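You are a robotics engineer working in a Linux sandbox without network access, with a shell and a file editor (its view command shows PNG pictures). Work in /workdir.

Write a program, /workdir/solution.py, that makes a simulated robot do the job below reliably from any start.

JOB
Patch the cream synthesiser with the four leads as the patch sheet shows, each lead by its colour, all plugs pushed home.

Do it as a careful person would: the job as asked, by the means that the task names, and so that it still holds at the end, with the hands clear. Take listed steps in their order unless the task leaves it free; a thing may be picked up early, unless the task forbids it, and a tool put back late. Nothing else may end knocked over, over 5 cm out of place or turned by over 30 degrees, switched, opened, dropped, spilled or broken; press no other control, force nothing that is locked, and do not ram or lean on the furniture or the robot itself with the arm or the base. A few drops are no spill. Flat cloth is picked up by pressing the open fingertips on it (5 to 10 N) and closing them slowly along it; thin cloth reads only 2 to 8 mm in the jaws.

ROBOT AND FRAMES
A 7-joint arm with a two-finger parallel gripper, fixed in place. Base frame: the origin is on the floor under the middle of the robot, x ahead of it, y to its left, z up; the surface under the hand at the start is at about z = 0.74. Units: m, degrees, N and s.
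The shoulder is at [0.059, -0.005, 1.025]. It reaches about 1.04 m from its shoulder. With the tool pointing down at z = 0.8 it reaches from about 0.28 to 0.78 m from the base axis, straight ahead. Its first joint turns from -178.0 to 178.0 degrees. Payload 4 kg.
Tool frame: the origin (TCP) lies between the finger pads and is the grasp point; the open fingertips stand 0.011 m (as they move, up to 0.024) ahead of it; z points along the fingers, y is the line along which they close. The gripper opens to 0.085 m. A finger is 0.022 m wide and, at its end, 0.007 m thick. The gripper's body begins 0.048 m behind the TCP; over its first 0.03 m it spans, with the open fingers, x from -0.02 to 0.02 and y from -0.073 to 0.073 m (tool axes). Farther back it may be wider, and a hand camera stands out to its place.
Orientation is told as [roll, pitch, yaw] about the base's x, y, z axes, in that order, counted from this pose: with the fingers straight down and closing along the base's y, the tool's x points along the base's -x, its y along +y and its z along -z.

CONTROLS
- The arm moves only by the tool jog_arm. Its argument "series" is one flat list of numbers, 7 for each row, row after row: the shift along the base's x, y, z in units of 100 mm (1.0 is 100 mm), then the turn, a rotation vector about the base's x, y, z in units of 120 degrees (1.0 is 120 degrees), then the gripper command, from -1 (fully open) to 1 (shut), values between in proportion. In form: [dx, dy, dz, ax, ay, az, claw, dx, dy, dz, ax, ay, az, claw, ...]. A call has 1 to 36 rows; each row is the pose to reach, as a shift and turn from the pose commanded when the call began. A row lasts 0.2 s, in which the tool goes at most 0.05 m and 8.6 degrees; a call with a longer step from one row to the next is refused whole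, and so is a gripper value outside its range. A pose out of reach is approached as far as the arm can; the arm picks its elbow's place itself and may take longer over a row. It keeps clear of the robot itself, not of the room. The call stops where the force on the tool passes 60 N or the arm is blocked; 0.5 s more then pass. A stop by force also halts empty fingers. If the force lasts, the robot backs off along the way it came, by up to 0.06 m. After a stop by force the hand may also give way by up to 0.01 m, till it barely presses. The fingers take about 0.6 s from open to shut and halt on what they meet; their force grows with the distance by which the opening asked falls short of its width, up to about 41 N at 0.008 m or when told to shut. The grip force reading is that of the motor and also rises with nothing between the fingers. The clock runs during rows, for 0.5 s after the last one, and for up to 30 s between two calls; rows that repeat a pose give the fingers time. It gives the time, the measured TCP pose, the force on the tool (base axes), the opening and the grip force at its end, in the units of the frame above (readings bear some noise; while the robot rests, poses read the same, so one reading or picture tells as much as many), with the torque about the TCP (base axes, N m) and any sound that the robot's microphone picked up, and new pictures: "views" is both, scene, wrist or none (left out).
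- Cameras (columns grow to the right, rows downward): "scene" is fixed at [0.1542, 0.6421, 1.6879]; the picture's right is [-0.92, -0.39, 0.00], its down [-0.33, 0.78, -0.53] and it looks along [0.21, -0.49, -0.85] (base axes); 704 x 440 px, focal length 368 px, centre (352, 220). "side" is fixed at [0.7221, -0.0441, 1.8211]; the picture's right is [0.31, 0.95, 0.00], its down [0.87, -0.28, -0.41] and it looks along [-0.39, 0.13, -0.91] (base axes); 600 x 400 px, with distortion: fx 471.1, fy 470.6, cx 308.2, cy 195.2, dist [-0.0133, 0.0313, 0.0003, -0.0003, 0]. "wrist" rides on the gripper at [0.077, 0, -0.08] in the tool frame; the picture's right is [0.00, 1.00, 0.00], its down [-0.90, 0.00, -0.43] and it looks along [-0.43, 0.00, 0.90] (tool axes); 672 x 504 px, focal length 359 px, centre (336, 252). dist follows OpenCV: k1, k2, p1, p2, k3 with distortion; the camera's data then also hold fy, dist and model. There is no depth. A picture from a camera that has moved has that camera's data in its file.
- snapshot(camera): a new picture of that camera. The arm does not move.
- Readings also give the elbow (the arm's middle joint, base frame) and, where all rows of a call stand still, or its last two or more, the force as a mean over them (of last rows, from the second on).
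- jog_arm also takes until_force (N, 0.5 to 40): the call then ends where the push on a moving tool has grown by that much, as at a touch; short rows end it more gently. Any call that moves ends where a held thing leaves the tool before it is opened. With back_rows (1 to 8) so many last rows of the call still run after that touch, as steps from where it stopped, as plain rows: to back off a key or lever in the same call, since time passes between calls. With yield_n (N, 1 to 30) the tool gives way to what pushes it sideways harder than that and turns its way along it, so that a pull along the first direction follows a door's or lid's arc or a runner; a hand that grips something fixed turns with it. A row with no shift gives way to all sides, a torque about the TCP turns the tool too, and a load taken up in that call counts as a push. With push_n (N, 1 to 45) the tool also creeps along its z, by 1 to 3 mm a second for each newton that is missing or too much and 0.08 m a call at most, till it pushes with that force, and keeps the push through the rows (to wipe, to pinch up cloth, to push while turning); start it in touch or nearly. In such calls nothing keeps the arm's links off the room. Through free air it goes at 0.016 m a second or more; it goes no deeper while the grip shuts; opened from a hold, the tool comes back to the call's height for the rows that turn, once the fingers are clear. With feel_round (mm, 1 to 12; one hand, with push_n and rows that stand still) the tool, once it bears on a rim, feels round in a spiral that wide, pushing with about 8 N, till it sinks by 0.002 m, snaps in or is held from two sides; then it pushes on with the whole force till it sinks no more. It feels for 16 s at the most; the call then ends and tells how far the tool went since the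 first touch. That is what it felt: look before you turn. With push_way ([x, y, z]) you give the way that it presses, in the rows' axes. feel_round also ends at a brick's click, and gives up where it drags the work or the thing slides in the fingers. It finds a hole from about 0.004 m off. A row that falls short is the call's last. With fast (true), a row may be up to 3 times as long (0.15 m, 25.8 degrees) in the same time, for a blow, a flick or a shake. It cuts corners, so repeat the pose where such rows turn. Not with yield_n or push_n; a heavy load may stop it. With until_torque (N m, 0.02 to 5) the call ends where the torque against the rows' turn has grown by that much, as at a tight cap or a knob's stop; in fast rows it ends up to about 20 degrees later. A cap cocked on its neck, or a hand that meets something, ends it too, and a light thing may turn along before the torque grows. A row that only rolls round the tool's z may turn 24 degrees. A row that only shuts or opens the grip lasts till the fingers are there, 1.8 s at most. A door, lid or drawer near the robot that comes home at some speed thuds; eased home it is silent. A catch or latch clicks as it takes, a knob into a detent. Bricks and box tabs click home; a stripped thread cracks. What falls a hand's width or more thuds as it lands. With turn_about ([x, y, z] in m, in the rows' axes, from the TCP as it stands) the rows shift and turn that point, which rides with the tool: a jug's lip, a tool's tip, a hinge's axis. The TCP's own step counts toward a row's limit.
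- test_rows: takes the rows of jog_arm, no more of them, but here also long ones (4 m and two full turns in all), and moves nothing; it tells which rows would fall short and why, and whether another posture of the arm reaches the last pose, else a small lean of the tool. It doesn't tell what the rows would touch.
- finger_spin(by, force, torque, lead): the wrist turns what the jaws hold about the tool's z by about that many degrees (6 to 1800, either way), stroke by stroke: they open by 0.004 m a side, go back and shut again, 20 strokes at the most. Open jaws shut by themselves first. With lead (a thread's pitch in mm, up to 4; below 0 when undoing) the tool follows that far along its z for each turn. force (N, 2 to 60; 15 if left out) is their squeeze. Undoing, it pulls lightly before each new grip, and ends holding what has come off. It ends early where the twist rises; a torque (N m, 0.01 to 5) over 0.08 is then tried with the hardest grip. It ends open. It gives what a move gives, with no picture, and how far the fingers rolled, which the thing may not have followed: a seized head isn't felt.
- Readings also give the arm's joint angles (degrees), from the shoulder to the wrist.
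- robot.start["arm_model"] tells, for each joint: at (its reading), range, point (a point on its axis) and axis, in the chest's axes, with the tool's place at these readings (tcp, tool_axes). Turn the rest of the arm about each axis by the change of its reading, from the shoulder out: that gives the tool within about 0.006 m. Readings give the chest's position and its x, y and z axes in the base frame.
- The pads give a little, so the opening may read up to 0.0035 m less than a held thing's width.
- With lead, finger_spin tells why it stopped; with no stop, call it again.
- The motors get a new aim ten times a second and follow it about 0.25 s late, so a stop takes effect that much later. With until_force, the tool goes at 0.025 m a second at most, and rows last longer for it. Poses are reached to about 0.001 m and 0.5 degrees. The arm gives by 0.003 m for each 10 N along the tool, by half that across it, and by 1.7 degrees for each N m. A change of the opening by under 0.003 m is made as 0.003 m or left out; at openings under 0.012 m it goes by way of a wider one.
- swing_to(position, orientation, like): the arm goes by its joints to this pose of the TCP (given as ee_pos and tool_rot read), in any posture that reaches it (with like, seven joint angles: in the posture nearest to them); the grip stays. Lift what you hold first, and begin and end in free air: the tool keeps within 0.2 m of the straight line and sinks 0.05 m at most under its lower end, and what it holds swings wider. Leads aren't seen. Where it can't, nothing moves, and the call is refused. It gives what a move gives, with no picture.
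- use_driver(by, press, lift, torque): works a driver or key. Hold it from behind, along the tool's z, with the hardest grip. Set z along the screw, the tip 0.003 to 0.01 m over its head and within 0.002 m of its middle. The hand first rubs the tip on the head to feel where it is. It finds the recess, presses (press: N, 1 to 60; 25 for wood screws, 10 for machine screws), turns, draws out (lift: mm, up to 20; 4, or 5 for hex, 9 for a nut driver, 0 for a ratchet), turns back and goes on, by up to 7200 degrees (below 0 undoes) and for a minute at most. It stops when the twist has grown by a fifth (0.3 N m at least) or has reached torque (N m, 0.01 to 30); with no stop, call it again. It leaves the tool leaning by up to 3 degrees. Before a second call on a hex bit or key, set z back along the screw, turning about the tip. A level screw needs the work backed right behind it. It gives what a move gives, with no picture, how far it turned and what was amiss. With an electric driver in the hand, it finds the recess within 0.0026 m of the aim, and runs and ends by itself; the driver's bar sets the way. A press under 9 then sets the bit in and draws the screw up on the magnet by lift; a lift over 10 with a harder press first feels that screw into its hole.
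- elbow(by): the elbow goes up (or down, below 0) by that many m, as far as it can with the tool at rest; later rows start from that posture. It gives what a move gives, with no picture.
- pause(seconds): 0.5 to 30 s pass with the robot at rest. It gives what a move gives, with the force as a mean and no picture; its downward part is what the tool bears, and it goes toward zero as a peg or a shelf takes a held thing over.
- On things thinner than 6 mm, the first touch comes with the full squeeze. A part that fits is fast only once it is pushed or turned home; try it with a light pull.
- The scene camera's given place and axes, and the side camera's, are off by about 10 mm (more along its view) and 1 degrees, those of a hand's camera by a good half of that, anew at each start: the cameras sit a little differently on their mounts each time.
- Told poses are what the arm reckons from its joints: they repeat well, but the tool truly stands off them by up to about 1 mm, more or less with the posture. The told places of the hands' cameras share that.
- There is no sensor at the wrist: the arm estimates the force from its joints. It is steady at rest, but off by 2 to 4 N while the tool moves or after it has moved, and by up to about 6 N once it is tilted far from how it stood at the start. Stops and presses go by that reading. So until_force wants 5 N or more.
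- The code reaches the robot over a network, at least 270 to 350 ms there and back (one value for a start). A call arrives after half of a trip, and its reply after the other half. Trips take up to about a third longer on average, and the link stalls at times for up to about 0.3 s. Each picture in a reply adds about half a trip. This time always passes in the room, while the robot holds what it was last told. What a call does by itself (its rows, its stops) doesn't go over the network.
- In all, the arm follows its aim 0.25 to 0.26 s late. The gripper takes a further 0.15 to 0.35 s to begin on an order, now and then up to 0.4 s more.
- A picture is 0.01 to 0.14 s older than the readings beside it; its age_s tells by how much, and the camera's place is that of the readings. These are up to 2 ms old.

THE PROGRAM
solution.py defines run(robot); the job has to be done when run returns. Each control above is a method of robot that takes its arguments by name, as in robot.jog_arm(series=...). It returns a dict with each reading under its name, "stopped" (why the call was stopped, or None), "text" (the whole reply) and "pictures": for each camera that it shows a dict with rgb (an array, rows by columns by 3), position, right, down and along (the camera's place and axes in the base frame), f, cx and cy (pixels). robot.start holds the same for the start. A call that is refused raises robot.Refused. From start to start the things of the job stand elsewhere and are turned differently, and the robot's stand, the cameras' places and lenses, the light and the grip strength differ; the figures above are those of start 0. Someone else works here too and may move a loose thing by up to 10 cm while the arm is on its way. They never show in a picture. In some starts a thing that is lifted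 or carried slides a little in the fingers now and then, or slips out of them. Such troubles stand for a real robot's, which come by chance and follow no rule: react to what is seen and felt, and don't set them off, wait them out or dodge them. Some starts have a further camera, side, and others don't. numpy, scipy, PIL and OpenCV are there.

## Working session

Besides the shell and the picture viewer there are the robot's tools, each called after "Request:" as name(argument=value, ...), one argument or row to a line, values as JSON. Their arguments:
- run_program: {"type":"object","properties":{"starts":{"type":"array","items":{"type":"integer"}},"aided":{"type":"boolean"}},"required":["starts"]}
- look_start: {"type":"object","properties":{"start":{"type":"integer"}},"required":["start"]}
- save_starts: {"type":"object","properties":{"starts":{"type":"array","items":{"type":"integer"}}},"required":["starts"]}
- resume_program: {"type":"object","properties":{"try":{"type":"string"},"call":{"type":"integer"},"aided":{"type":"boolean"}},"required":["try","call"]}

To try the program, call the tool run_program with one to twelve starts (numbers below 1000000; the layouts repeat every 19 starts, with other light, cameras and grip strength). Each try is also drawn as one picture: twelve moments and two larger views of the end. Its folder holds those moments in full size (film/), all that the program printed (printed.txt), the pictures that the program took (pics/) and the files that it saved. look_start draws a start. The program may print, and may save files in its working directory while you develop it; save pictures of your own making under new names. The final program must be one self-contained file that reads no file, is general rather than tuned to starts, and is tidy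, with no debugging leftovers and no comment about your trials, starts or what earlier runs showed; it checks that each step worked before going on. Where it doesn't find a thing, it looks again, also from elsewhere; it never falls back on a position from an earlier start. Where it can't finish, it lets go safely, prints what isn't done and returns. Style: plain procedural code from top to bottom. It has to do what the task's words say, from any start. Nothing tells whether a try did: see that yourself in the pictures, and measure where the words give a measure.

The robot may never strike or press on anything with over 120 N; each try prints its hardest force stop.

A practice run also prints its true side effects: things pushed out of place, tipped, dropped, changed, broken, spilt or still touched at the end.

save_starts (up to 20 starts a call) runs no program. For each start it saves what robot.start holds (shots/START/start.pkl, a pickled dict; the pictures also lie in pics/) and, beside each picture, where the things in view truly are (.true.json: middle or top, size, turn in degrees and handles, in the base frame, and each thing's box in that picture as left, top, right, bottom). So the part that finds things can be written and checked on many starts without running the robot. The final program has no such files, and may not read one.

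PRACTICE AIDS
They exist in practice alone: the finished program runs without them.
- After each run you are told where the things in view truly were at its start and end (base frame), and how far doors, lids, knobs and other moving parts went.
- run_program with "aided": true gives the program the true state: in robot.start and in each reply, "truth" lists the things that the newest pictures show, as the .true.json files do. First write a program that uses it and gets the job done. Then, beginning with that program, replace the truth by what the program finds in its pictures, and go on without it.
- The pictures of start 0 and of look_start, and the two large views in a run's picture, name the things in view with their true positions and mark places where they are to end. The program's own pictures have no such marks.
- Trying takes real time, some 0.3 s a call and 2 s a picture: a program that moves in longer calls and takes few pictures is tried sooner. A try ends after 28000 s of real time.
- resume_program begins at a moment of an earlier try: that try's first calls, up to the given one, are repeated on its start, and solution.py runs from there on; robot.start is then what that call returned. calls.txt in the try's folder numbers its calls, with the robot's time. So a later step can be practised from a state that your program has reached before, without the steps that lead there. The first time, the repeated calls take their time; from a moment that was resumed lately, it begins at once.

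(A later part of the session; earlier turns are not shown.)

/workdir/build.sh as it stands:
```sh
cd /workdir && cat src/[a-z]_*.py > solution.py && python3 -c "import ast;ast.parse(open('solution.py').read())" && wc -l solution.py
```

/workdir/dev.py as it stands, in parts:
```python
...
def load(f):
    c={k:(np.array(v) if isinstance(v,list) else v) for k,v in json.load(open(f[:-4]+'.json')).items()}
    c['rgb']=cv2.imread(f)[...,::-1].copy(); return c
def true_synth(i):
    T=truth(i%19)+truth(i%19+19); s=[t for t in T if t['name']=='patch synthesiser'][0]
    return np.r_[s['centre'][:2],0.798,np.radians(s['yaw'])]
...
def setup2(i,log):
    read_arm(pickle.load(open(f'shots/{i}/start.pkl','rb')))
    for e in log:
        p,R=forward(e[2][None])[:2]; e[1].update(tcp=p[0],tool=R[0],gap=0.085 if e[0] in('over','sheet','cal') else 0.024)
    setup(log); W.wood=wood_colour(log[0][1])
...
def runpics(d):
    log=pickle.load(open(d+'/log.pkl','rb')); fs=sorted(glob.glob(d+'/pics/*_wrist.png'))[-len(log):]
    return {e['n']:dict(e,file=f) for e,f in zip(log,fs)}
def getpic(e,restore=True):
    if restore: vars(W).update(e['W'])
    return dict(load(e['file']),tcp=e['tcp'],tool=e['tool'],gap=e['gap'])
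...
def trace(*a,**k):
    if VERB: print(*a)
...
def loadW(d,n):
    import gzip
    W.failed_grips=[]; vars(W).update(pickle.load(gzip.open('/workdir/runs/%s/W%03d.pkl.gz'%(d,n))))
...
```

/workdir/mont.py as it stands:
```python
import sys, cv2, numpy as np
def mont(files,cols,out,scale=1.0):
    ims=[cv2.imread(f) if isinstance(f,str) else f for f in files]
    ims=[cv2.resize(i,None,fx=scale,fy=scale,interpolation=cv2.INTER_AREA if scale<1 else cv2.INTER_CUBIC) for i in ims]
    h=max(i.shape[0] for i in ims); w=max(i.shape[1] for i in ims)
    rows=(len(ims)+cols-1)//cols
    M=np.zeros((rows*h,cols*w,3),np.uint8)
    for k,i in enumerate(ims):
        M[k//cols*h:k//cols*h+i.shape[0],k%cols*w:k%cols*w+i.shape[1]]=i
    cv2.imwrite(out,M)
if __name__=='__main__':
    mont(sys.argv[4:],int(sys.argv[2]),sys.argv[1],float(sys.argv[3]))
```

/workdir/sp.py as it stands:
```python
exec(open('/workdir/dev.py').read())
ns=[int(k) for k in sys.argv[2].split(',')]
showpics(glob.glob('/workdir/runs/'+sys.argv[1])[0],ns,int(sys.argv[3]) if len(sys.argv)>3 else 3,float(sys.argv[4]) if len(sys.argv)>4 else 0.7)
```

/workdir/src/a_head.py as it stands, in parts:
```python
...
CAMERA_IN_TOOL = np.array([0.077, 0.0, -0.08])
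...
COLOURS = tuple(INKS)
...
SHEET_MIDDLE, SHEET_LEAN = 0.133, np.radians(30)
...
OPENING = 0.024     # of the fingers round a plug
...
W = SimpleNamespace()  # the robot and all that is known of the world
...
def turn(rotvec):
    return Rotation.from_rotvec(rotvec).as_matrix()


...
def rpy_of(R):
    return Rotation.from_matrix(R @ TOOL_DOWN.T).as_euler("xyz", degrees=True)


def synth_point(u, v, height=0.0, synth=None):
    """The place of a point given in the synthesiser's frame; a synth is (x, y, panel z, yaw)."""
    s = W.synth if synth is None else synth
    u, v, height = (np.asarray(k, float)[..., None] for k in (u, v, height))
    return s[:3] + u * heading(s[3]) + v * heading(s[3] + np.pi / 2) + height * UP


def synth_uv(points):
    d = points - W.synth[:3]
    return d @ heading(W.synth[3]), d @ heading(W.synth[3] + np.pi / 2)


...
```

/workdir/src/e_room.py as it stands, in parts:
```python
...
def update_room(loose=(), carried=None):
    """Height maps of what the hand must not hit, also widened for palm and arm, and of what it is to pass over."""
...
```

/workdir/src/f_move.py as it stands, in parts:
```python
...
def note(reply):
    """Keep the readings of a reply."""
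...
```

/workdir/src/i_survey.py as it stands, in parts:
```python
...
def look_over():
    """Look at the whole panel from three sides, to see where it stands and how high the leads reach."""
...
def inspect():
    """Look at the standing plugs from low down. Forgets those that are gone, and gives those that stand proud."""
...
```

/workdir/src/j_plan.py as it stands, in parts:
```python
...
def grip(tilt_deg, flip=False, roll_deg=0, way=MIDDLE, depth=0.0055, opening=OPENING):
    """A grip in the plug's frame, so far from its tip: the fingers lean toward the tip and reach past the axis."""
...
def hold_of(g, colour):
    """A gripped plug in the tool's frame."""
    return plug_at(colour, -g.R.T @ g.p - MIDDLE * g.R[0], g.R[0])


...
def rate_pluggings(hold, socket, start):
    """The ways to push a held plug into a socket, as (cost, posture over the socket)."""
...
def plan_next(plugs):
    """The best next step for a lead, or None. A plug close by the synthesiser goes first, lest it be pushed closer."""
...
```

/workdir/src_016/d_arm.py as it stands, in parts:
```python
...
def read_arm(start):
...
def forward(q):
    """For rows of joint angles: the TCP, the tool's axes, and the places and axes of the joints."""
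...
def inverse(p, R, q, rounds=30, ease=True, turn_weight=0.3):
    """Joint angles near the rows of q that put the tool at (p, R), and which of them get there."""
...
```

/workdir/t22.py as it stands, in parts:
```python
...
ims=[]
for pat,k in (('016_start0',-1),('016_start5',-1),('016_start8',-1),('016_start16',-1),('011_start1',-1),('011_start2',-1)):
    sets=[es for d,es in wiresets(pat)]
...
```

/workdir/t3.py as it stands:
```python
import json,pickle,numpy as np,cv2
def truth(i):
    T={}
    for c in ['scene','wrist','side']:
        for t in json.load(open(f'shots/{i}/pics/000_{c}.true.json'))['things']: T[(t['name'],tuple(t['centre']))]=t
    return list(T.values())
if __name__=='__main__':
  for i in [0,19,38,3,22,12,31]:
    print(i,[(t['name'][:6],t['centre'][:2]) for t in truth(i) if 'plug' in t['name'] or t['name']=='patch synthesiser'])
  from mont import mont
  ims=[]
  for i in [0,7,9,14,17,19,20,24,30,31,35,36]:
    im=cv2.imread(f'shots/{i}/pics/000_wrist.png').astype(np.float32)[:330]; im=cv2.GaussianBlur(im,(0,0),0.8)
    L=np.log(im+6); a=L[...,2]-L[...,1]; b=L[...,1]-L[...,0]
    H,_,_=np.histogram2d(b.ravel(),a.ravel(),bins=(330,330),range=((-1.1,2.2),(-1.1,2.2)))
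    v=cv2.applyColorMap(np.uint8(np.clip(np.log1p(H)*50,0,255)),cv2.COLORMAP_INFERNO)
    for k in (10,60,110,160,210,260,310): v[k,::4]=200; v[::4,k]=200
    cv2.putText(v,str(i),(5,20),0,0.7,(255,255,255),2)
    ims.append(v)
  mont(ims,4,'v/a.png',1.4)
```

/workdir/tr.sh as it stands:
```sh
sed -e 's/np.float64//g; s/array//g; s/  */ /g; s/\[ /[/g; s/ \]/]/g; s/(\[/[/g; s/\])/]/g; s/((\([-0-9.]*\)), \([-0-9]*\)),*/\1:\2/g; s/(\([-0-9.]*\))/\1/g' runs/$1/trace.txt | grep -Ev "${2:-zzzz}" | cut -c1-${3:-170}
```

```bash
cd /workdir; cat >> dev.py <<'E'
def loadW2(d,n):
    """state at a survey, with the pictures of that survey"""
    W.moves={c:0 for c in COLOURS}; W.courses={}; W.unsnapped=set(); loadW(d,n)
    P=runpics('/workdir/runs/'+d); ns=[k for k in sorted(P) if k<=n][-2:]; pics=[getpic(P[k],False) for k in ns]
    for p in W.loose: p.pics=pics
    if hasattr(W,'wires') and not W.courses: W.courses={c:(np.zeros(0),)*3 for c in COLOURS}
    return pics
def say(plan):
    if plan is None: return 'NONE'
    s='%.2f %s %s'%(plan.cost,plan.grip.kind,plan.socket)
    if plan.there is not None:
        p,R=(k[0] for k in forward(plan.there[None])[:2]); h=hold_of(plan.grip,'')
        s+=' to %s by %.3f turn %d'%(np.round(synth_uv(p),2),np.linalg.norm((p+R@h.middle-plan.plug.middle)[:2]),np.degrees(np.arccos(np.clip(R@h.axis@plan.plug.axis,-1,1))))
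    return s
class Fake:
    class Refused(Exception): pass
    def __init__(s): s.q=W.q.copy(); s.t=0; s.n=0
    def reply(s):
        p,R=forward(s.q[None])[:2]; s.n+=1
        return {'ee_pos':p[0],'tool_rot':rpy_of(R[0]),'joint angles':np.degrees(s.q),'force':[0,0,0],'finger_gap':W.opening,'text':'','stopped':None}
    def swing_to(s,position,orientation,like): s.t+=1+abs(np.radians(like)-s.q).max(); s.q=np.radians(like); return s.reply()
    def jog_arm(s,series,**k):
        p,R=forward(s.q[None])[:2]; s.t+=0.8+(np.linalg.norm(series[-7:-4])*4 if 'until_force' in k else len(series)/35)
        for r in np.reshape(series,(-1,7)): s.q=inverse(p+r[:3]/10,turn(np.radians(r[3:6]*120))@R,s.q[None],10,False)[0][0][:]
        return s.reply()
    def snapshot(s,camera):
        R=W.R; along=R@[-0.43,0,0.903]; right=R[:,1]
        return {'pictures':{'wrist':dict(rgb=np.zeros((504,672,3),np.uint8),position=W.p+R@CAMERA_IN_TOOL,right=right,down=np.cross(along,right),along=along,f=359,cx=336,cy=252)}}
E
cat > t25.py <<'E'
exec(open('/workdir/dev.py').read())
for d in sys.argv[1:]:
  for l in open('runs/%s/trace.txt'%d):
    w=l.split()
    if len(w)>4 and w[2]=='survey' and w[4]!='[]':
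        loadW2(d,int(w[0])); plugs=[p for p in W.loose if p.colour==w[3]]; t=time.time()
        plan=plan_next(plugs); print(d[9:],w[0],w[3],len(plugs),np.round(synth_uv(plugs[0].middle),2),say(plan),round(time.time()-t,1))
E
python3 t25.py 016_start8 > o1.txt & python3 t25.py 016_start16 > o2.txt; wait; cat o1.txt o2.txt
```

```text
8 27 blue 2 [0.24 0.01] 2.96 (40, False, 0, 0.046) (3, 0) 3.3
8 45 blue 2 [ 0.26 -0.08] 2.02 (55, False, 0, 0.046) (3, 0) 3.1
8 77 blue 1 [ 0.21 -0.08] 6.58 (16, True) None to [0.36 0.06] by 0.064 turn 36 1.4
8 81 yellow 2 [ 0.35 -0.09] 1.66 (55, False, 0, 0.046) (3, 2) 0.9
8 117 yellow 1 [ 0.27 -0.1 ] 2.08 (15, False, 0, 0.046) (2, 0) to [ 0.33 -0.09] by 0.067 turn 6 1.4
8 147 yellow 1 [ 0.28 -0.07] 1.96 (15, False, 0, 0.046) (2, 0) to [ 0.33 -0.07] by 0.054 turn 1 1.4
8 172 yellow 1 [ 0.31 -0.07] 1.73 (15, False, 0, 0.046) (2, 0) to [ 0.33 -0.05] by 0.029 turn 8 1.5
8 203 yellow 1 [ 0.29 -0.08] 1.76 (15, False, 0, 0.046) (2, 0) to [ 0.33 -0.07] by 0.043 turn 3 1.4
8 233 yellow 1 [ 0.31 -0.07] 1.88 (15, False, 0, 0.046) (2, 0) to [ 0.35 -0.09] by 0.050 turn 8 1.5
8 261 red 2 [-0.38 -0.05] 3.48 (-15, False, 0, 0.046) (0, 0) to [-0.33 -0.13] by 0.100 turn 77 1.5
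8 283 red 2 [-0.34 -0.16] 3.00 (15, False, 0, 0.046) (0, 0) to [-0.38 -0.17] by 0.043 turn 33 2.5
8 305 red 2 [-0.34 -0.16] 3.02 (15, False, 0, 0.046) (0, 0) to [-0.38 -0.17] by 0.044 turn 33 2.4
8 327 red 2 [-0.34 -0.16] 3.05 (15, False, 0, 0.046) (0, 0) to [-0.38 -0.17] by 0.044 turn 34 1.6
8 349 red 2 [-0.34 -0.16] 3.01 (15, False, 0, 0.046) (0, 0) to [-0.38 -0.17] by 0.043 turn 33 2.6
8 371 red 2 [-0.34 -0.16] 3.01 (15, False, 0, 0.046) (0, 0) to [-0.38 -0.17] by 0.044 turn 33 2.4
8 393 green 2 [ 0.4 -0. ] 2.49 (15, False, 0, 0.046) (2, 1) to [ 0.42 -0.1 ] by 0.106 turn 11 3.0
8 415 green 2 [ 0.45 -0.02] 1.29 (55, False, 0, 0.046) (2, 1) 0.9
8 455 green 1 [0.21 0.04] 1.42 (50, False, 25, 0.046) (1, 2) 0.4
8 502 blue 1 [0.01 0.1 ] 1.40 (55, False, 0, 0.046) (1, 1) 0.3
8 727 yellow 1 [ 0.26 -0.05] 1.06 (55, False, -25, 0.046) (2, 0) 0.4
8 761 red 2 [-0.34 -0.15] 3.01 (15, False, 0, 0.046) (0, 0) to [-0.38 -0.15] by 0.043 turn 34 2.4
8 783 red 2 [-0.34 -0.15] 3.02 (15, False, 0, 0.046) (0, 0) to [-0.38 -0.15] by 0.042 turn 33 1.6
8 805 red 2 [-0.34 -0.15] 3.02 (15, False, 0, 0.046) (0, 0) to [-0.38 -0.15] by 0.043 turn 33 1.5
8 827 red 2 [-0.34 -0.15] 3.00 (15, False, 0, 0.046) (0, 0) to [-0.38 -0.15] by 0.044 turn 33 2.4
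8 849 red 2 [-0.34 -0.15] 3.02 (15, False, 0, 0.046) (0, 0) to [-0.38 -0.15] by 0.043 turn 33 1.6
8 871 red 2 [-0.34 -0.15] 3.03 (15, False, 0, 0.046) (0, 0) to [-0.38 -0.15] by 0.043 turn 33 1.5
16 27 blue 2 [ 0.27 -0.06] 2.54 (46, False, -10, 0.046) (3, 0) 3.4
16 62 blue 1 [ 0.3  -0.05] 2.14 (40, False, 0, 0.046) (1, 1) 1.6
16 159 blue 1 [0.31 0.06] 1.74 (15, False, 0, 0.046) (1, 1) to [0.35 0.05] by 0.047 turn 4 1.5
16 189 blue 1 [0.36 0.03] 1.60 (50, False, 0, 0.046) (1, 1) 0.4
16 235 red 2 [-0.23 -0.18] 3.42 (0, False, 0, 0.046) (0, 0) to [-0.3  -0.19] by 0.114 turn 67 2.3
16 257 red 2 [-0.18 -0.17] 2.55 (15, False, 0, 0.046) (0, 0) to [-0.31 -0.21] by 0.046 turn 33 2.7
16 289 red 1 [-0.19 -0.15] 3.13 (0, False, 0, 0.046) (1, 0) to [-0.3  -0.19] by 0.119 turn 24 1.2
16 307 red 1 [-0.19 -0.23] 2.27 (40, False, 10, 0.046) (1, 0) 1.5
16 325 red 1 [-0.22 -0.21] 2.26 (15, False, 0, 0.046) (1, 0) to [-0.3  -0.18] by 0.087 turn 12 1.5
16 343 red 1 [-0.22 -0.21] 2.26 (15, False, 0, 0.046) (1, 0) to [-0.3  -0.18] by 0.086 turn 13 1.3
16 366 yellow 2 [ 0.42 -0.02] 1.65 (55, False, 0, 0.046) (3, 2) 0.9
16 411 yellow 1 [0.31 0.02] 1.82 (46, False, -10, 0.046) (2, 0) 0.3
16 442 yellow 1 [0.35 0.03] 1.01 (55, False, -10, 0.046) (2, 0) 0.4
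16 481 green 2 [0.51 0.08] 1.58 (55, False, 0, 0.046) (2, 1) 0.7
16 522 green 1 [0.07 0.12] 1.21 (55, False, -45, 0.046) (1, 2) 0.4
16 539 green 1 [0.07 0.12] 1.40 (55, False, -45, 0.046) (1, 2) 0.4
16 576 red 1 [-0.25 -0.19] 1.94 (15, False, 0, 0.046) (1, 0) to [-0.3  -0.18] by 0.051 turn 2 1.4
16 594 red 1 [-0.22 -0.19] 2.19 (15, False, 0, 0.046) (1, 0) to [-0.3  -0.18] by 0.084 turn 3 1.3
16 613 red 1 [-0.2  -0.18] 2.39 (15, False, 0, 0.046) (1, 0) to [-0.3  -0.18] by 0.101 turn 8 1.4
16 641 red 1 [-0.24 -0.2 ] 2.10 (15, False, 0, 0.046) (1, 0) to [-0.3  -0.18] by 0.067 turn 0 1.3
16 664 red 1 [-0.25 -0.19] 1.95 (15, False, 0, 0.046) (1, 0) to [-0.3  -0.18] by 0.050 turn 5 1.5
16 682 red 1 [-0.22 -0.2 ] 2.17 (15, False, 0, 0.046) (1, 0) to [-0.3  -0.18] by 0.082 turn 2 1.2
```

```bash
cd /workdir; cat > t26.py <<'E'
exec(open('/workdir/dev.py').read())
follow_synth=lambda pics: False
map_courses=lambda pics: None
standing_height=lambda pics,s:(0,1)
out=[]
def trace(tag,*a,**k): out.append((tag[:4],a[0]))
for i in range(int(sys.argv[1]),19,2):
    loadW2('016_start0',27); W.clutter=W.clutter*0; W.synth=true_synth(i); st=pickle.load(open(f'shots/{i}/start.pkl','rb')); read_arm(st); note(st)
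    W.sheet=np.r_[synth_point(0,0.28,0.075),W.synth[3],SHEET_LEAN]; W.robot=Fake(); W.opening=OPENING; W.gap=OPENING
    W.seated={s:c for c in COLOURS for s in W.patch[c]}; line=[]
    for known,socket in ((False,(0,0)),(False,(3,2)),(True,(1,1))):
        W.courses={c:(np.zeros(0),)*3 for c in COLOURS} if known else {}
        c=W.seated.pop(socket); update_room(carried=c); o=rate_pluggings(hold_of(grip(55),c),socket,W.q); W.seated[socket]=c
        W.robot.q=o[0][1]; note(W.robot.reply()); out.clear(); W.robot.t=0; t=time.time()
        look_over(); line.append('%s t%d cpu%d'%(' '.join('%s%s'%k for k in out),W.robot.t,time.time()-t))
    out.clear(); inspect(); line.append(' '.join('%s%s'%k for k in out))
    print(i,W.synth.round(2),' | '.join(line))
E
python3 t26.py 0 > o1.txt 2>&1 & python3 t26.py 1 > o2.txt 2>&1; wait; cat o1.txt o2.txt | cut -c1-200
```

```text
0 [ 0.42  0.06  0.8  -1.69] wire3 t13 cpu0 | wire3 t14 cpu0 | wire3 t7 cpu0 | insp4
2 [ 0.45  0.15  0.8  -1.31] wire3 t12 cpu0 | wire3 t12 cpu0 | wire3 t7 cpu0 | insp5
4 [ 0.51  0.11  0.8  -1.88] wire3 t12 cpu0 | wire3 t12 cpu0 | wire3 t6 cpu0 | insp4
6 [ 0.45  0.18  0.8  -1.33] wire3 t13 cpu0 | wire3 t10 cpu0 | wire3 t7 cpu0 | insp5
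8 [ 0.53  0.23  0.8  -1.62] wire3 t12 cpu0 | wire3 t11 cpu0 | wire3 t6 cpu0 | insp4
10 [ 0.42  0.22  0.8  -1.52] wire3 t13 cpu0 | wire3 t10 cpu0 | wire3 t7 cpu0 | insp5
12 [ 0.5   0.25  0.8  -1.92] wire3 t13 cpu0 | wire3 t12 cpu0 | wire3 t6 cpu0 | insp4
14 [ 0.44  0.22  0.8  -1.43] wire3 t13 cpu0 | wire3 t10 cpu0 | wire3 t7 cpu0 | insp4
16 [ 0.5   0.17  0.8  -1.87] wire3 t11 cpu0 | wire3 t12 cpu0 | wire3 t6 cpu0 | insp4
18 [ 0.45  0.06  0.8  -1.83] wire3 t12 cpu0 | wire3 t10 cpu0 | wire3 t7 cpu0 | insp4
1 [ 0.54  0.23  0.8  -1.43] wire3 t12 cpu0 | wire3 t10 cpu0 | wire3 t6 cpu0 | insp5
3 [ 0.47  0.19  0.8  -1.24] wire3 t13 cpu0 | wire3 t11 cpu0 | wire3 t6 cpu0 | insp5
5 [ 0.43  0.24  0.8  -1.68] wire3 t14 cpu0 | wire3 t11 cpu0 | wire3 t7 cpu0 | insp4
7 [ 0.41  0.17  0.8  -1.38] wire3 t12 cpu0 | wire3 t11 cpu0 | wire3 t7 cpu0 | insp5
9 [ 0.45  0.1   0.8  -1.64] wire3 t13 cpu0 | wire3 t10 cpu0 | wire3 t7 cpu0 | insp5
11 [ 0.42  0.15  0.8  -1.27] wire3 t13 cpu0 | wire3 t13 cpu0 | wire3 t7 cpu0 | insp5
13 [ 0.41  0.17  0.8  -1.47] wire3 t13 cpu0 | wire3 t11 cpu0 | wire3 t7 cpu0 | insp5
15 [ 0.52  0.09  0.8  -1.8 ] wire3 t12 cpu0 | wire3 t10 cpu0 | wire3 t6 cpu0 | insp4
17 [ 0.44  0.12  0.8  -1.68] wire3 t13 cpu0 | wire3 t10 cpu0 | wire3 t7 cpu0 | insp4
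```

```bash
cd /workdir; sh build.sh
```

```text
1834 solution.py
```

Request:
run_program(
  starts=[8,16,5,15],
  aided=true,
)

```text
start 8: the program ran to its end; ended at 1287 s after 574 calls; force stops 0; side effects: none; picture: runs/017_start8/film.png
truly, at the start (base frame, m): red patch lead middle [0.619, 0.661, 0.744]; red patch plug middle [0.518, 0.574, 0.747], turned 128.0 degrees; red patch plug middle [0.497, 0.608, 0.747], turned -64.0 degrees; blue patch lead middle [0.629, -0.078, 0.744]; blue patch plug middle [0.499, -0.046, 0.747], turned -121.0 degrees; blue patch plug middle [0.515, -0.009, 0.747], turned -120.0 degrees; yellow patch lead middle [0.539, -0.11, 0.745]; yellow patch plug middle [0.406, -0.118, 0.747], turned 87.0 degrees; yellow patch plug middle [0.409, -0.078, 0.747], turned 88.0 degrees; green patch lead middle [0.628, -0.176, 0.744]; green patch plug middle [0.498, -0.206, 0.747], turned 103.0 degrees; green patch plug middle [0.495, -0.166, 0.747], turned 99.0 degrees; patch synthesiser amplifier knob middle [0.587, 0.1, 0.807], turned to 135.0 degrees (shut 0.0, open 270.0); patch synthesiser modulator knob middle [0.592, 0.185, 0.807], turned to 135.0 degrees (shut 0.0, open 270.0); patch synthesiser middle [0.53, 0.231, 0.77], turned -93.0 degrees; patch synthesiser filter knob middle [0.596, 0.27, 0.807], turned to 135.0 degrees (shut 0.0, open 270.0)
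truly, at the end (base frame, m): red patch lead middle [0.607, 0.329, 0.84]; red patch plug middle [0.55, 0.272, 0.805], turned 61.0 degrees; red patch plug middle [0.555, 0.357, 0.805], turned -61.0 degrees; blue patch lead middle [0.531, 0.182, 0.879]; blue patch plug middle [0.506, 0.275, 0.805], turned 61.0 degrees; blue patch plug middle [0.541, 0.103, 0.805], turned -92.0 degrees; yellow patch lead middle [0.453, 0.201, 0.872]; yellow patch plug middle [0.453, 0.107, 0.805], turned -58.0 degrees; yellow patch plug middle [0.546, 0.187, 0.806], turned -57.0 degrees; green patch lead middle [0.421, 0.246, 0.847]; green patch plug middle [0.463, 0.277, 0.805], turned -59.0 degrees; green patch plug middle [0.502, 0.19, 0.805], turned 85.0 degrees
truly, parts that move: patch synthesiser amplifier knob turns from 0 (shut) to 270 (open) degrees: 135 at the start, 135 to 135 on the way, 135 at the end; patch synthesiser modulator knob turns from 0 (shut) to 270 (open) degrees: 135 at the start, 135 to 135 on the way, 135 at the end; patch synthesiser filter knob turns from 0 (shut) to 270 (open) degrees: 135 at the start, 135 to 135 on the way, 135 at the end; patch synthesiser oscillator knob turns from 0 (shut) to 270 (open) degrees: 135 at the start, 135 to 135 on the way, 135 at the end
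All four leads are patched.

start 16: the program ran to its end; ended at 2233 s after 991 calls; force stops 0; side effects: none; picture: runs/017_start16/film.png
truly, at the start (base frame, m): red patch lead middle [0.507, 0.55, 0.744]; red patch plug middle [0.392, 0.482, 0.747], turned 118.0 degrees; red patch plug middle [0.377, 0.519, 0.747], turned -73.0 degrees; blue patch lead middle [0.482, -0.095, 0.744]; blue patch plug middle [0.349, -0.11, 0.747], turned 120.0 degrees; blue patch plug middle [0.351, -0.07, 0.747], turned -99.0 degrees; yellow patch lead middle [0.496, -0.156, 0.747]; yellow patch plug middle [0.364, -0.18, 0.747], turned 92.0 degrees; yellow patch plug middle [0.364, -0.14, 0.747], turned 106.0 degrees; green patch lead middle [0.563, -0.208, 0.744]; green patch plug middle [0.439, -0.256, 0.747], turned 117.0 degrees; green patch plug middle [0.429, -0.217, 0.747], turned 108.0 degrees; patch synthesiser amplifier knob middle [0.523, 0.026, 0.807], turned to 135.0 degrees (shut 0.0, open 270.0); patch synthesiser modulator knob middle [0.548, 0.107, 0.807], turned to 135.0 degrees (shut 0.0, open 270.0); patch synthesiser middle [0.499, 0.166, 0.77], turned -107.0 degrees; patch synthesiser filter knob middle [0.573, 0.188, 0.807], turned to 135.0 degrees (shut 0.0, open 270.0)
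truly, at the end (base frame, m): red patch lead middle [0.545, 0.243, 0.833]; red patch plug middle [0.529, 0.202, 0.805], turned -108.0 degrees; red patch plug middle [0.554, 0.283, 0.805], turned 67.0 degrees; blue patch lead middle [0.52, 0.141, 0.829]; blue patch plug middle [0.487, 0.214, 0.805], turned -175.0 degrees; blue patch plug middle [0.479, 0.039, 0.805], turned 87.0 degrees; yellow patch lead middle [0.466, 0.083, 0.829]; yellow patch plug middle [0.504, 0.12, 0.805], turned 93.0 degrees; yellow patch plug middle [0.395, 0.065, 0.805], turned -63.0 degrees; green patch lead middle [0.398, 0.173, 0.837]; green patch plug middle [0.445, 0.227, 0.805], turned 4.0 degrees; green patch plug middle [0.462, 0.133, 0.805], turned 88.0 degrees
truly, parts that move: patch synthesiser amplifier knob turns from 0 (shut) to 270 (open) degrees: 135 at the start, 135 to 135 on the way, 135 at the end; patch synthesiser modulator knob turns from 0 (shut) to 270 (open) degrees: 135 at the start, 135 to 135 on the way, 135 at the end; patch synthesiser filter knob turns from 0 (shut) to 270 (open) degrees: 135 at the start, 135 to 135 on the way, 135 at the end; patch synthesiser oscillator knob turns from 0 (shut) to 270 (open) degrees: 135 at the start, 135 to 135 on the way, 135 at the end
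All four leads are patched.

start 5: the program ran to its end; ended at 1162 s after 487 calls; force stops 0; side effects: none; picture: runs/017_start5/film.png
truly, at the start (base frame, m): red patch lead middle [0.434, 0.594, 0.744]; red patch plug middle [0.318, 0.53, 0.747], turned 116.0 degrees; red patch plug middle [0.304, 0.568, 0.747], turned -75.0 degrees; blue patch lead middle [0.548, -0.069, 0.743]; blue patch plug middle [0.414, -0.067, 0.747], turned -121.0 degrees; blue patch plug middle [0.421, -0.028, 0.747], turned -120.0 degrees; yellow patch lead middle [0.428, -0.028, 0.745]; yellow patch plug middle [0.293, -0.033, 0.747], turned 81.0 degrees; yellow patch plug middle [0.3, 0.007, 0.747], turned 81.0 degrees; green patch lead middle [0.473, -0.127, 0.746]; green patch plug middle [0.363, -0.201, 0.747], turned -72.0 degrees; green patch plug middle [0.344, -0.165, 0.747], turned -65.0 degrees; patch synthesiser amplifier knob middle [0.479, 0.111, 0.807], turned to 135.0 degrees (shut 0.0, open 270.0); patch synthesiser modulator knob middle [0.487, 0.196, 0.807], turned to 135.0 degrees (shut 0.0, open 270.0); patch synthesiser filter knob middle [0.495, 0.28, 0.807], turned to 135.0 degrees (shut 0.0, open 270.0); patch synthesiser middle [0.428, 0.244, 0.77], turned -96.0 degrees
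truly, at the end (base frame, m): red patch lead middle [0.464, 0.335, 0.827]; red patch plug middle [0.45, 0.285, 0.805], turned -36.0 degrees; red patch plug middle [0.458, 0.369, 0.805], turned -55.0 degrees; blue patch lead middle [0.408, 0.229, 0.832]; blue patch plug middle [0.433, 0.116, 0.805], turned 104.0 degrees; blue patch plug middle [0.406, 0.289, 0.805], turned 89.0 degrees; yellow patch lead middle [0.375, 0.217, 0.848]; yellow patch plug middle [0.345, 0.124, 0.805], turned 147.0 degrees; yellow patch plug middle [0.441, 0.2, 0.805], turned -12.0 degrees; green patch lead middle [0.423, 0.234, 0.847]; green patch plug middle [0.398, 0.204, 0.805], turned 101.0 degrees; green patch plug middle [0.362, 0.293, 0.805], turned 107.0 degrees
truly, parts that move: patch synthesiser amplifier knob turns from 0 (shut) to 270 (open) degrees: 135 at the start, 135 to 135 on the way, 135 at the end; patch synthesiser modulator knob turns from 0 (shut) to 270 (open) degrees: 135 at the start, 135 to 135 on the way, 135 at the end; patch synthesiser filter knob turns from 0 (shut) to 270 (open) degrees: 135 at the start, 135 to 135 on the way, 135 at the end; patch synthesiser oscillator knob turns from 0 (shut) to 270 (open) degrees: 135 at the start, 135 to 135 on the way, 135 at the end
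All four leads are patched.

start 15: the program ran to its end; ended at 1223 s after 532 calls; force stops 1, the hardest at 60 N; side effects: none; picture: runs/017_start15/film.png
truly, at the start (base frame, m): red patch lead middle [0.574, 0.421, 0.744]; red patch plug middle [0.444, 0.395, 0.747], turned 99.0 degrees; red patch plug middle [0.442, 0.435, 0.747], turned -93.0 degrees; blue patch lead middle [0.565, -0.211, 0.744]; blue patch plug middle [0.432, -0.194, 0.747], turned -110.0 degrees; blue patch plug middle [0.444, -0.156, 0.747], turned -122.0 degrees; yellow patch lead middle [0.546, -0.263, 0.745]; yellow patch plug middle [0.414, -0.28, 0.747], turned 99.0 degrees; yellow patch plug middle [0.414, -0.24, 0.747], turned -156.0 degrees; green patch lead middle [0.523, -0.339, 0.744]; green patch plug middle [0.39, -0.35, 0.747], turned 93.0 degrees; green patch plug middle [0.393, -0.31, 0.747], turned -100.0 degrees; patch synthesiser modulator knob middle [0.576, 0.036, 0.807], turned to 135.0 degrees (shut 0.0, open 270.0); patch synthesiser amplifier knob middle [0.556, -0.046, 0.807], turned to 135.0 degrees (shut 0.0, open 270.0); patch synthesiser filter knob middle [0.595, 0.119, 0.807], turned to 135.0 degrees (shut 0.0, open 270.0); patch synthesiser middle [0.523, 0.092, 0.77], turned -103.0 degrees
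truly, at the end (base frame, m): red patch lead middle [0.573, 0.193, 0.826]; red patch plug middle [0.551, 0.13, 0.805], turned 30.0 degrees; red patch plug middle [0.57, 0.212, 0.805], turned -70.0 degrees; blue patch lead middle [0.55, 0.065, 0.833]; blue patch plug middle [0.508, 0.14, 0.805], turned 160.0 degrees; blue patch plug middle [0.511, -0.036, 0.805], turned 105.0 degrees; yellow patch lead middle [0.477, 0.056, 0.832]; yellow patch plug middle [0.426, -0.015, 0.805], turned 96.0 degrees; yellow patch plug middle [0.531, 0.047, 0.805], turned -82.0 degrees; green patch lead middle [0.409, 0.12, 0.865]; green patch plug middle [0.465, 0.15, 0.805], turned -106.0 degrees; green patch plug middle [0.488, 0.057, 0.805], turned 77.0 degrees
truly, parts that move: patch synthesiser modulator knob turns from 0 (shut) to 270 (open) degrees: 135 at the start, 135 to 135 on the way, 135 at the end; patch synthesiser amplifier knob turns from 0 (shut) to 270 (open) degrees: 135 at the start, 135 to 135 on the way, 135 at the end; patch synthesiser filter knob turns from 0 (shut) to 270 (open) degrees: 135 at the start, 135 to 135 on the way, 135 at the end; patch synthesiser oscillator knob turns from 0 (shut) to 270 (open) degrees: 135 at the start, 135 to 135 on the way, 135 at the end
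All four leads are patched.
```

```bash
cd /workdir; cp -r src src_017; X='hold|holes|offset|again|aim|entered|gripped|lifted|carried True|TEXT None|known|stops so far|swept|wires|survey'; sh tr.sh 017_start16 "$X" 150 | cut -c1-130
```

```text
35 81 plan 2.6052 (46, False, -10, 0.046) 0.024 False (3, 0) [-0. 55. 22. 84. -11. 91. -152.]
59 144 pushed True [12.3:15 11.3:20 10.9:25 4.2:17 1.2:17] [0.0001 0.0013 -0.0303] [-3.9 2.2 22.8]
78 183 plan 2.8326 (15, False, 0, 0.046) 0.024 True (1, 1) [1. 33. 14. 110. -0. 50. -149.]
101 241 leant 0.014 [0.4 2.5 -0.4] [-0.0008 -0.0005 0.]
111 257 GIVEUP 0.014
143 320 plan 3.051 (0, False, 0, 0.046) 0.024 True (1, 1) [-10. 25. -1. 124. 1. 31. -113.]
164 372 leant 0.0064 [0.5 -0.7 1.1] [-0.0007 -0.0002 0.0006]
181 413 plan 1.2945 (55, False, -10, 0.046) 0.024 False (1, 1) [13. 42. 7. 118. 54. 52. -139.]
208 475 pushed True [12.4:14 11.2:18 7.5:16 3.8:16 1.1:16] [-0.0007 0.0001 -0.0303] [-4.5 -2.5 26.]
225 511 plan 2.6657 (15, False, 0, 0.046) 0.024 True (0, 0) [52. 65. -7. 40. -2. 88. 147.]
244 561 leant 0.0145 [-1.1 1.3 2.] [0.0004 0. -0.0002]
247 565 GIVEUP 0.0145
266 611 plan 2.1166 (15, False, 0, 0.046) 0.024 True (0, 0) [54. 59. -7. 53. -6. 76. 127.]
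283 655 leant 0.014 [-0.7 2.4 2.6] [-0. 0.0001 0.0003]
296 680 MISS
301 687 MISS
306 694 MISS
311 700 MISS
316 707 MISS
323 716 MISS
328 723 MISS
333 730 MISS
338 736 MISS
343 743 MISS
347 746 GIVEUP 0.0136
369 796 plan 1.0596 (55, False, 0, 0.046) 0.024 False (0, 0) [29. 51. -22. 117. 54. -34. -1.]
393 852 pushed True [9.7:9 6.0:8 3.3:8 1.1:8] [-0. 0.0009 -0.0299] [-6.7 -3.9 17.]
413 901 plan 2.997 (15, False, 0, 0.046) 0.024 True (1, 0) [38. 47. -8. 79. -2. 65. 144.]
434 958 leant 0.014 [0. 2.4 1.8] [0.0006 -0.0011 0.0002]
451 998 pushed False [11.9:13 11.5:17 5.3:13 4.9:16 4.6:21 4.4:25 4.1:29] [-0.0006 0.001 -0.0269] [-9.8 -3.2 37.6]
456 1005 shifted 0.067 0.0076
465 1019 pushed True [4.9:0 4.9:5 5.0:10 4.9:15 4.7:20 4.5:25 4.2:28 1.1:29] [0.0023 0.0006 -0.0299] [-4.6 -3. 37.7]
481 1057 plan 5.3164 (5, False) 0.024 True None [-16. 31. 5. 112. -4. 37. -144.]
509 1130 plan 1.1429 (55, False, 0, 0.046) 0.024 False (3, 2) [-11. 62. 18. 75. 14. 91. -149.]
529 1176 pushed True [11.4:14 6.6:11 4.0:11 0.8:12] [-0.0004 0.0006 -0.0301] [-1.6 1.1 21.4]
545 1213 plan 2.0388 (46, False, 0, 0.046) 0.024 False (2, 0) [30. 44. 25. 120. 27. 50. -146.]
572 1272 pushed True [12.3:12 11.7:17 7.4:14 5.4:16 1.5:16] [-0.0001 0.0005 -0.0298] [-4.4 0. 20.8]
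589 1310 plan 1.5458 (55, False, 0, 0.046) 0.024 False (2, 1) [-6. 68. 16. 56. 13. 102. -147.]
611 1360 pushed True [7.9:9 5.2:9 2.2:10] [0.0001 0.0003 -0.0298] [-2.7 -1.9 18.5]
633 1406 plan 3.4721 (-15, False, 0, 0.037) 0.024 True (1, 2) [-25. 44. -5. 91. -24. 54. -61.]
654 1456 leant 0.0064 [-0.2 0.6 3.2] [0.0008 0.0013 0.0032]
669 1493 plan 2.9624 (0, False, 0, 0.046) 0.024 True (1, 2) [-8. 44. -2. 84. 0. 53. -74.]
689 1546 leant 0.0136 [1.5 1.4 1.1] [0.0001 -0. 0.0001]
692 1549 GIVEUP 0.0136
714 1604 plan 2.9378 (0, False, 0, 0.046) 0.024 True (1, 2) [-6. 45. -2. 82. 1. 53. -76.]
735 1656 leant 0.014 [3. -0.1 -1.6] [0.0001 -0.0005 0.0005]
738 1660 GIVEUP 0.014
759 1712 plan 2.9864 (0, False, 0, 0.046) 0.024 True (1, 2) [-7. 45. -2. 82. 0. 54. -75.]
779 1763 leant 0.014 [0.5 0.6 -0.5] [0.0006 -0. 0.]
782 1767 GIVEUP 0.014
806 1824 plan 2.9196 (0, False, 0, 0.046) 0.024 True (1, 2) [-7. 44. -2. 83. 0. 53. -76.]
827 1874 leant 0.0064 [1.2 0. 3.7] [0.0007 0.0003 0.0036]
848 1927 inspect 4 [((3, 0), -0.001, 0.7198), ((1, 1), -0.001, 0.7405), ((0, 0), -0.0005, 0.6922), ((1, 0), -0.001, 0.6643), ((3, 
853 1936 plan 2.9626 (0, False, 0, 0.046) 0.024 True (1, 2) [-12. 46. -8. 81. 7. 54. -76.]
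874 1987 leant 0.014 [0. -1.4 0.8] [-0.0003 0.0005 0.0003]
899 2029 pushed False [4.3:0 3.2:5 0.4:4 -2.0:4 -4.1:7] [-0.0004 0.0007 -0.0351] [-1.3 0.4 7.6]
904 2036 shifted 0.067 0.0
905 2036 TRAPPED
909 2042 shifted 0.046 0.0
930 2094 inspect 4 [((3, 0), -0.0005, 0.6914), ((1, 1), -0.001, 0.7194), ((0, 0), 0.0, 0.6949), ((1, 0), -0.001, 0.6729), ((3, 2),
945 2121 plan 1.8391 (50, False, 0, 0.046) 0.024 False (1, 2) [56. 29. 17. 132. -19. -26. -2.]
969 2173 pushed True [10.2:9 7.0:10 4.1:10 1.2:11] [0.0005 0.0002 -0.0298] [-3.2 -1.7 18.5]
989 2227 inspect 4 [((3, 0), -0.001, 0.6863), ((1, 1), -0.001, 0.6913), ((0, 0), 0.0005, 0.6929), ((1, 0), -0.001, 0.6664), ((3, 2
```

```bash
cd /workdir; for s in 16 8 5 15; do echo == $s; sh tr.sh 017_start$s 'zzz' 110 | grep -A3 leant | grep -v '^--' | grep -Ev 'holes|offset|wires|survey'; done; python3 sp.py 017_start16 101,103,164,244,246,283,689,691,874 3 0.6
```

```text
== 16
101 241 leant 0.014 [0.4 2.5 -0.4] [-0.0008 -0.0005 0.]
103 244 hold 0.6039 [-0.0277 -0.0002 0.0651] 86.9036
110 257 hold 0.4254 [-0.0273 -0.0003 0.0649] 87.3353
111 257 GIVEUP 0.014
164 372 leant 0.0064 [0.5 -0.7 1.1] [-0.0007 -0.0002 0.0006]
181 413 plan 1.2945 (55, False, -10, 0.046) 0.024 False (1, 1) [13. 42. 7. 118. 54. 52. -139.]
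244 561 leant 0.0145 [-1.1 1.3 2.] [0.0004 0. -0.0002]
246 565 hold 0.4998 [-0.0081 -0.0028 0.0818] 86.8825
247 565 GIVEUP 0.0145
283 655 leant 0.014 [-0.7 2.4 2.6] [-0. 0.0001 0.0003]
285 659 hold 0.877 [0.0233 0.0007 0.0631] 55.3624
290 669 hold 0.8731 [0.0235 0.001 0.0626] 54.7791
434 958 leant 0.014 [0. 2.4 1.8] [0.0006 -0.0011 0.0002]
436 962 hold 0.8259 [0.0183 0.0011 0.0571] 54.9632
440 978 hold 0.8594 [0.0176 0.0003 0.0572] 56.655
654 1456 leant 0.0064 [-0.2 0.6 3.2] [0.0008 0.0013 0.0032]
669 1493 plan 2.9624 (0, False, 0, 0.046) 0.024 True (1, 2) [-8. 44. -2. 84. 0. 53. -74.]
689 1546 leant 0.0136 [1.5 1.4 1.1] [0.0001 -0. 0.0001]
691 1549 hold 0.6596 [-0.0061 -0.0017 0.0491] 78.9036
692 1549 GIVEUP 0.0136
735 1656 leant 0.014 [3. -0.1 -1.6] [0.0001 -0.0005 0.0005]
737 1660 hold 0.6162 [-0.0109 -0.0023 0.0526] 78.6767
738 1660 GIVEUP 0.014
779 1763 leant 0.014 [0.5 0.6 -0.5] [0.0006 -0. 0.]
781 1767 hold 0.5825 [-0.0224 -0.0002 0.0506] 80.8403
782 1767 GIVEUP 0.014
827 1874 leant 0.0064 [1.2 0. 3.7] [0.0007 0.0003 0.0036]
848 1927 inspect 4 [((3, 0), -0.001, 0.7198), ((1, 1), -0.001, 0.7405), ((0, 0), -0.0005, 0.6922), ((1, 0), -0
874 1987 leant 0.014 [0. -1.4 0.8] [-0.0003 0.0005 0.0003]
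876 1990 hold 0.5806 [-0.0348 -0.0011 0.0525] 69.6464
880 2002 hold 0.5019 [-0.0352 -0.0006 0.0523] 68.4779
== 8
107 245 leant 0.0137 [0.5 0.6 0.8] [-0.0001 0.001 -0.0009]
109 249 hold 0.8732 [0.0243 -0.0003 0.067] 57.8708
114 263 hold 0.689 [0.0227 -0.0005 0.0669] 58.4456
160 362 leant 0.0065 [0.1 -0.8 2.8] [-0.0004 -0.0008 0.0006]
175 396 plan 3.543 (-45, False, 0, 0.037) 0.024 True (3, 2) [-53. 48. 1. 107. -45. 68. -21.]
195 436 leant 0.0 [1.2 -0.8 0.1] [-0.0003 -0.0003 -0.0012]
215 477 plan 3.4463 (-45, False, 0, 0.037) 0.024 True (3, 2) [-60. 47. -13. 108. -37. 59. -31.]
235 520 leant 0.0141 [6.5 3.8 21.7] [0.0006 0.004 -0.0015]
237 523 hold 0.8236 [0.0159 -0.0009 0.05] 55.8574
238 523 GIVEUP 0.0141
374 840 leant 0.0141 [1.9 0.5 -0.7] [0.0011 -0.0001 0.0004]
376 844 hold 0.9205 [0.0239 0.0011 0.0641] 55.3627
381 854 hold 0.9266 [0.0232 0.0012 0.065] 54.5575
439 981 leant 0.0141 [1.9 0.6 -0.2] [0.0005 -0.0002 -0.0001]
441 985 hold 0.8595 [0.0217 0.0011 0.0606] 56.2303
448 998 hold 0.9223 [0.0213 0.001 0.0607] 56.149
490 1095 leant 0.0144 [1.2 0.7 0.3] [-0.0001 0.0011 -0.0002]
492 1099 hold 0.6348 [0.0223 0.0078 0.0756] 56.4403
498 1112 hold 0.7239 [0.0275 0.0083 0.0711] 52.8686
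== 5
220 518 leant 0.014 [1. 0.1 0.] [-0.0003 0.0008 0.0002]
222 522 hold 0.8033 [0.0144 -0.0005 0.0606] 63.1217
229 537 hold 0.6891 [0.0138 0.0015 0.0602] 63.1031
275 646 leant 0.014 [0.4 2.4 1.1] [0.0003 -0.0003 0.0002]
277 650 hold 0.873 [0.0269 -0.0025 0.0685] 56.3198
282 661 hold 0.9099 [0.0266 -0.0027 0.0691] 55.5158
328 771 leant 0.0137 [0. 1.1 1.8] [0.0007 0.0002 0.0008]
330 775 hold 0.7774 [0.0173 -0.0003 0.0562] 54.9824
331 775 GIVEUP 0.0137
== 15
149 372 leant 0.014 [-0.6 -0.7 3.2] [0.0006 0.0001 0.0004]
151 376 hold 0.8176 [0.0166 -0.0001 0.0549] 55.4903
152 376 GIVEUP 0.014
247 588 leant 0.014 [0.4 -0.3 -2.7] [0. -0.0003 -0.0009]
249 592 hold 0.9208 [0.0265 0.0011 0.0666] 56.1288
254 603 hold 0.9189 [0.0261 0.0005 0.0668] 55.4748
298 712 leant 0.0137 [0.2 1.6 -1.1] [0.0004 0.0005 0.]
300 716 hold 0.8389 [0.0188 0.0003 0.0571] 55.7069
307 730 hold 0.8831 [0.0184 -0.0008 0.0566] 55.1152
406 938 leant 0.0137 [-0.3 -0.2 2.8] [-0.0004 0.0006 -0.0004]
408 942 hold 0.9102 [0.0247 -0.0004 0.0632] 55.5962
413 954 hold 0.8729 [0.0243 0. 0.0632] 54.6998
454 1045 leant 0.014 [1. 1.2 -1.9] [-0. -0. 0.0004]
456 1049 hold 0.8962 [0.0238 0.0014 0.0636] 54.7187
465 1063 hold 0.7719 [0.023 0.0012 0.0636] 53.3948
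```

View /workdir/v/a.png

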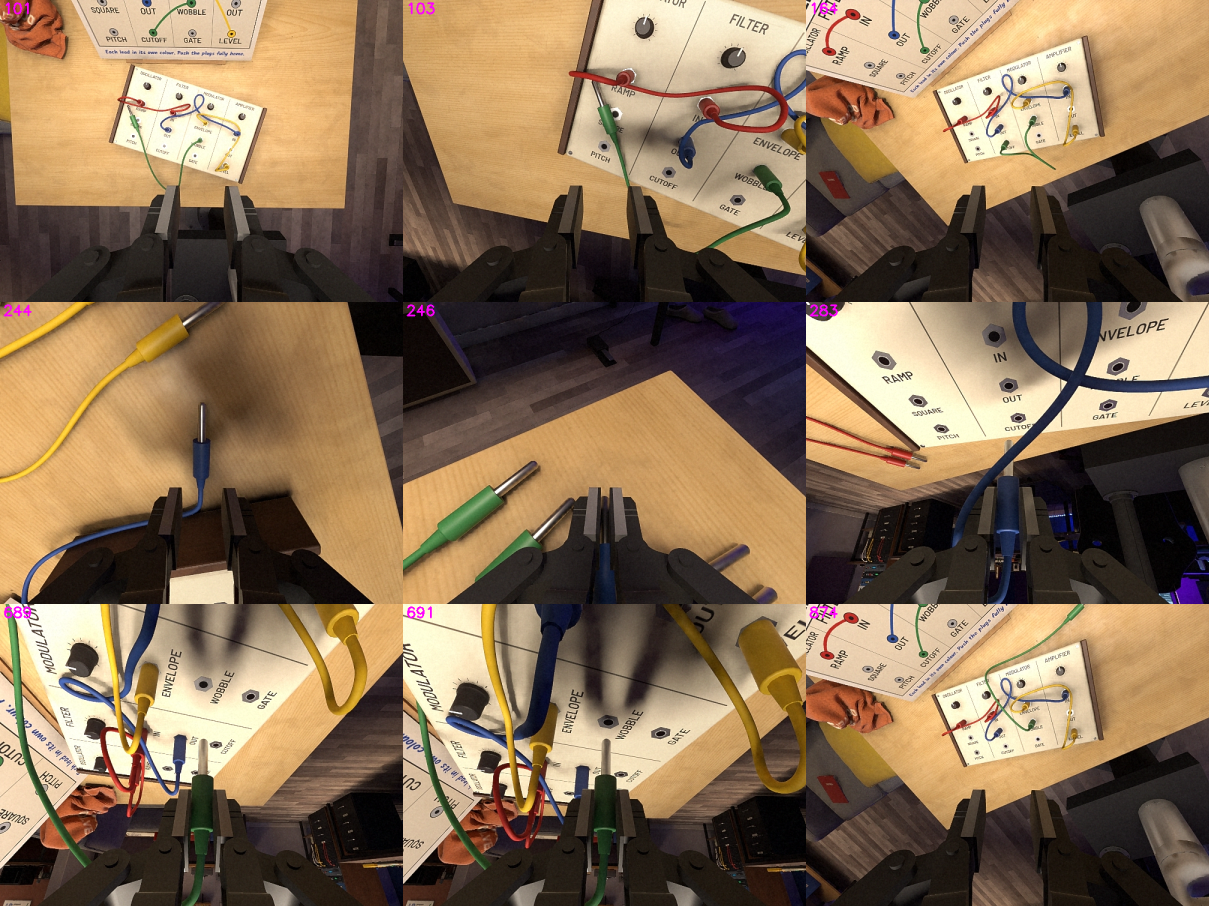

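```bash
cd /workdir; ls runs/017_start16/pics | grep png | sort -n | tail -3; sed -i "s|fs=sorted(glob.glob(d+'/pics/\*_wrist.png'))|fs=sorted(glob.glob(d+'/pics/*_wrist.png'),key=lambda f:int(os.path.basename(f).split('_')[0]))|" dev.py; ls runs/017_start16/pics | grep -c png; python3 -c "
import pickle;print(len(pickle.load(open('runs/017_start16/log.pkl','rb'))))"; ls runs/017_start16/pics | grep png | sort -n | head -5
```

```text
1054_wrist.png
1057_wrist.png
1059_wrist.png
221
218
000_scene.png
000_side.png
000_wrist.png
004_wrist.png
006_wrist.png
```

```bash
cd /workdir; python3 sp.py 017_start16 88,101,103,164,244,246,689,691,874 3 0.6
```

```text
(no output)
```

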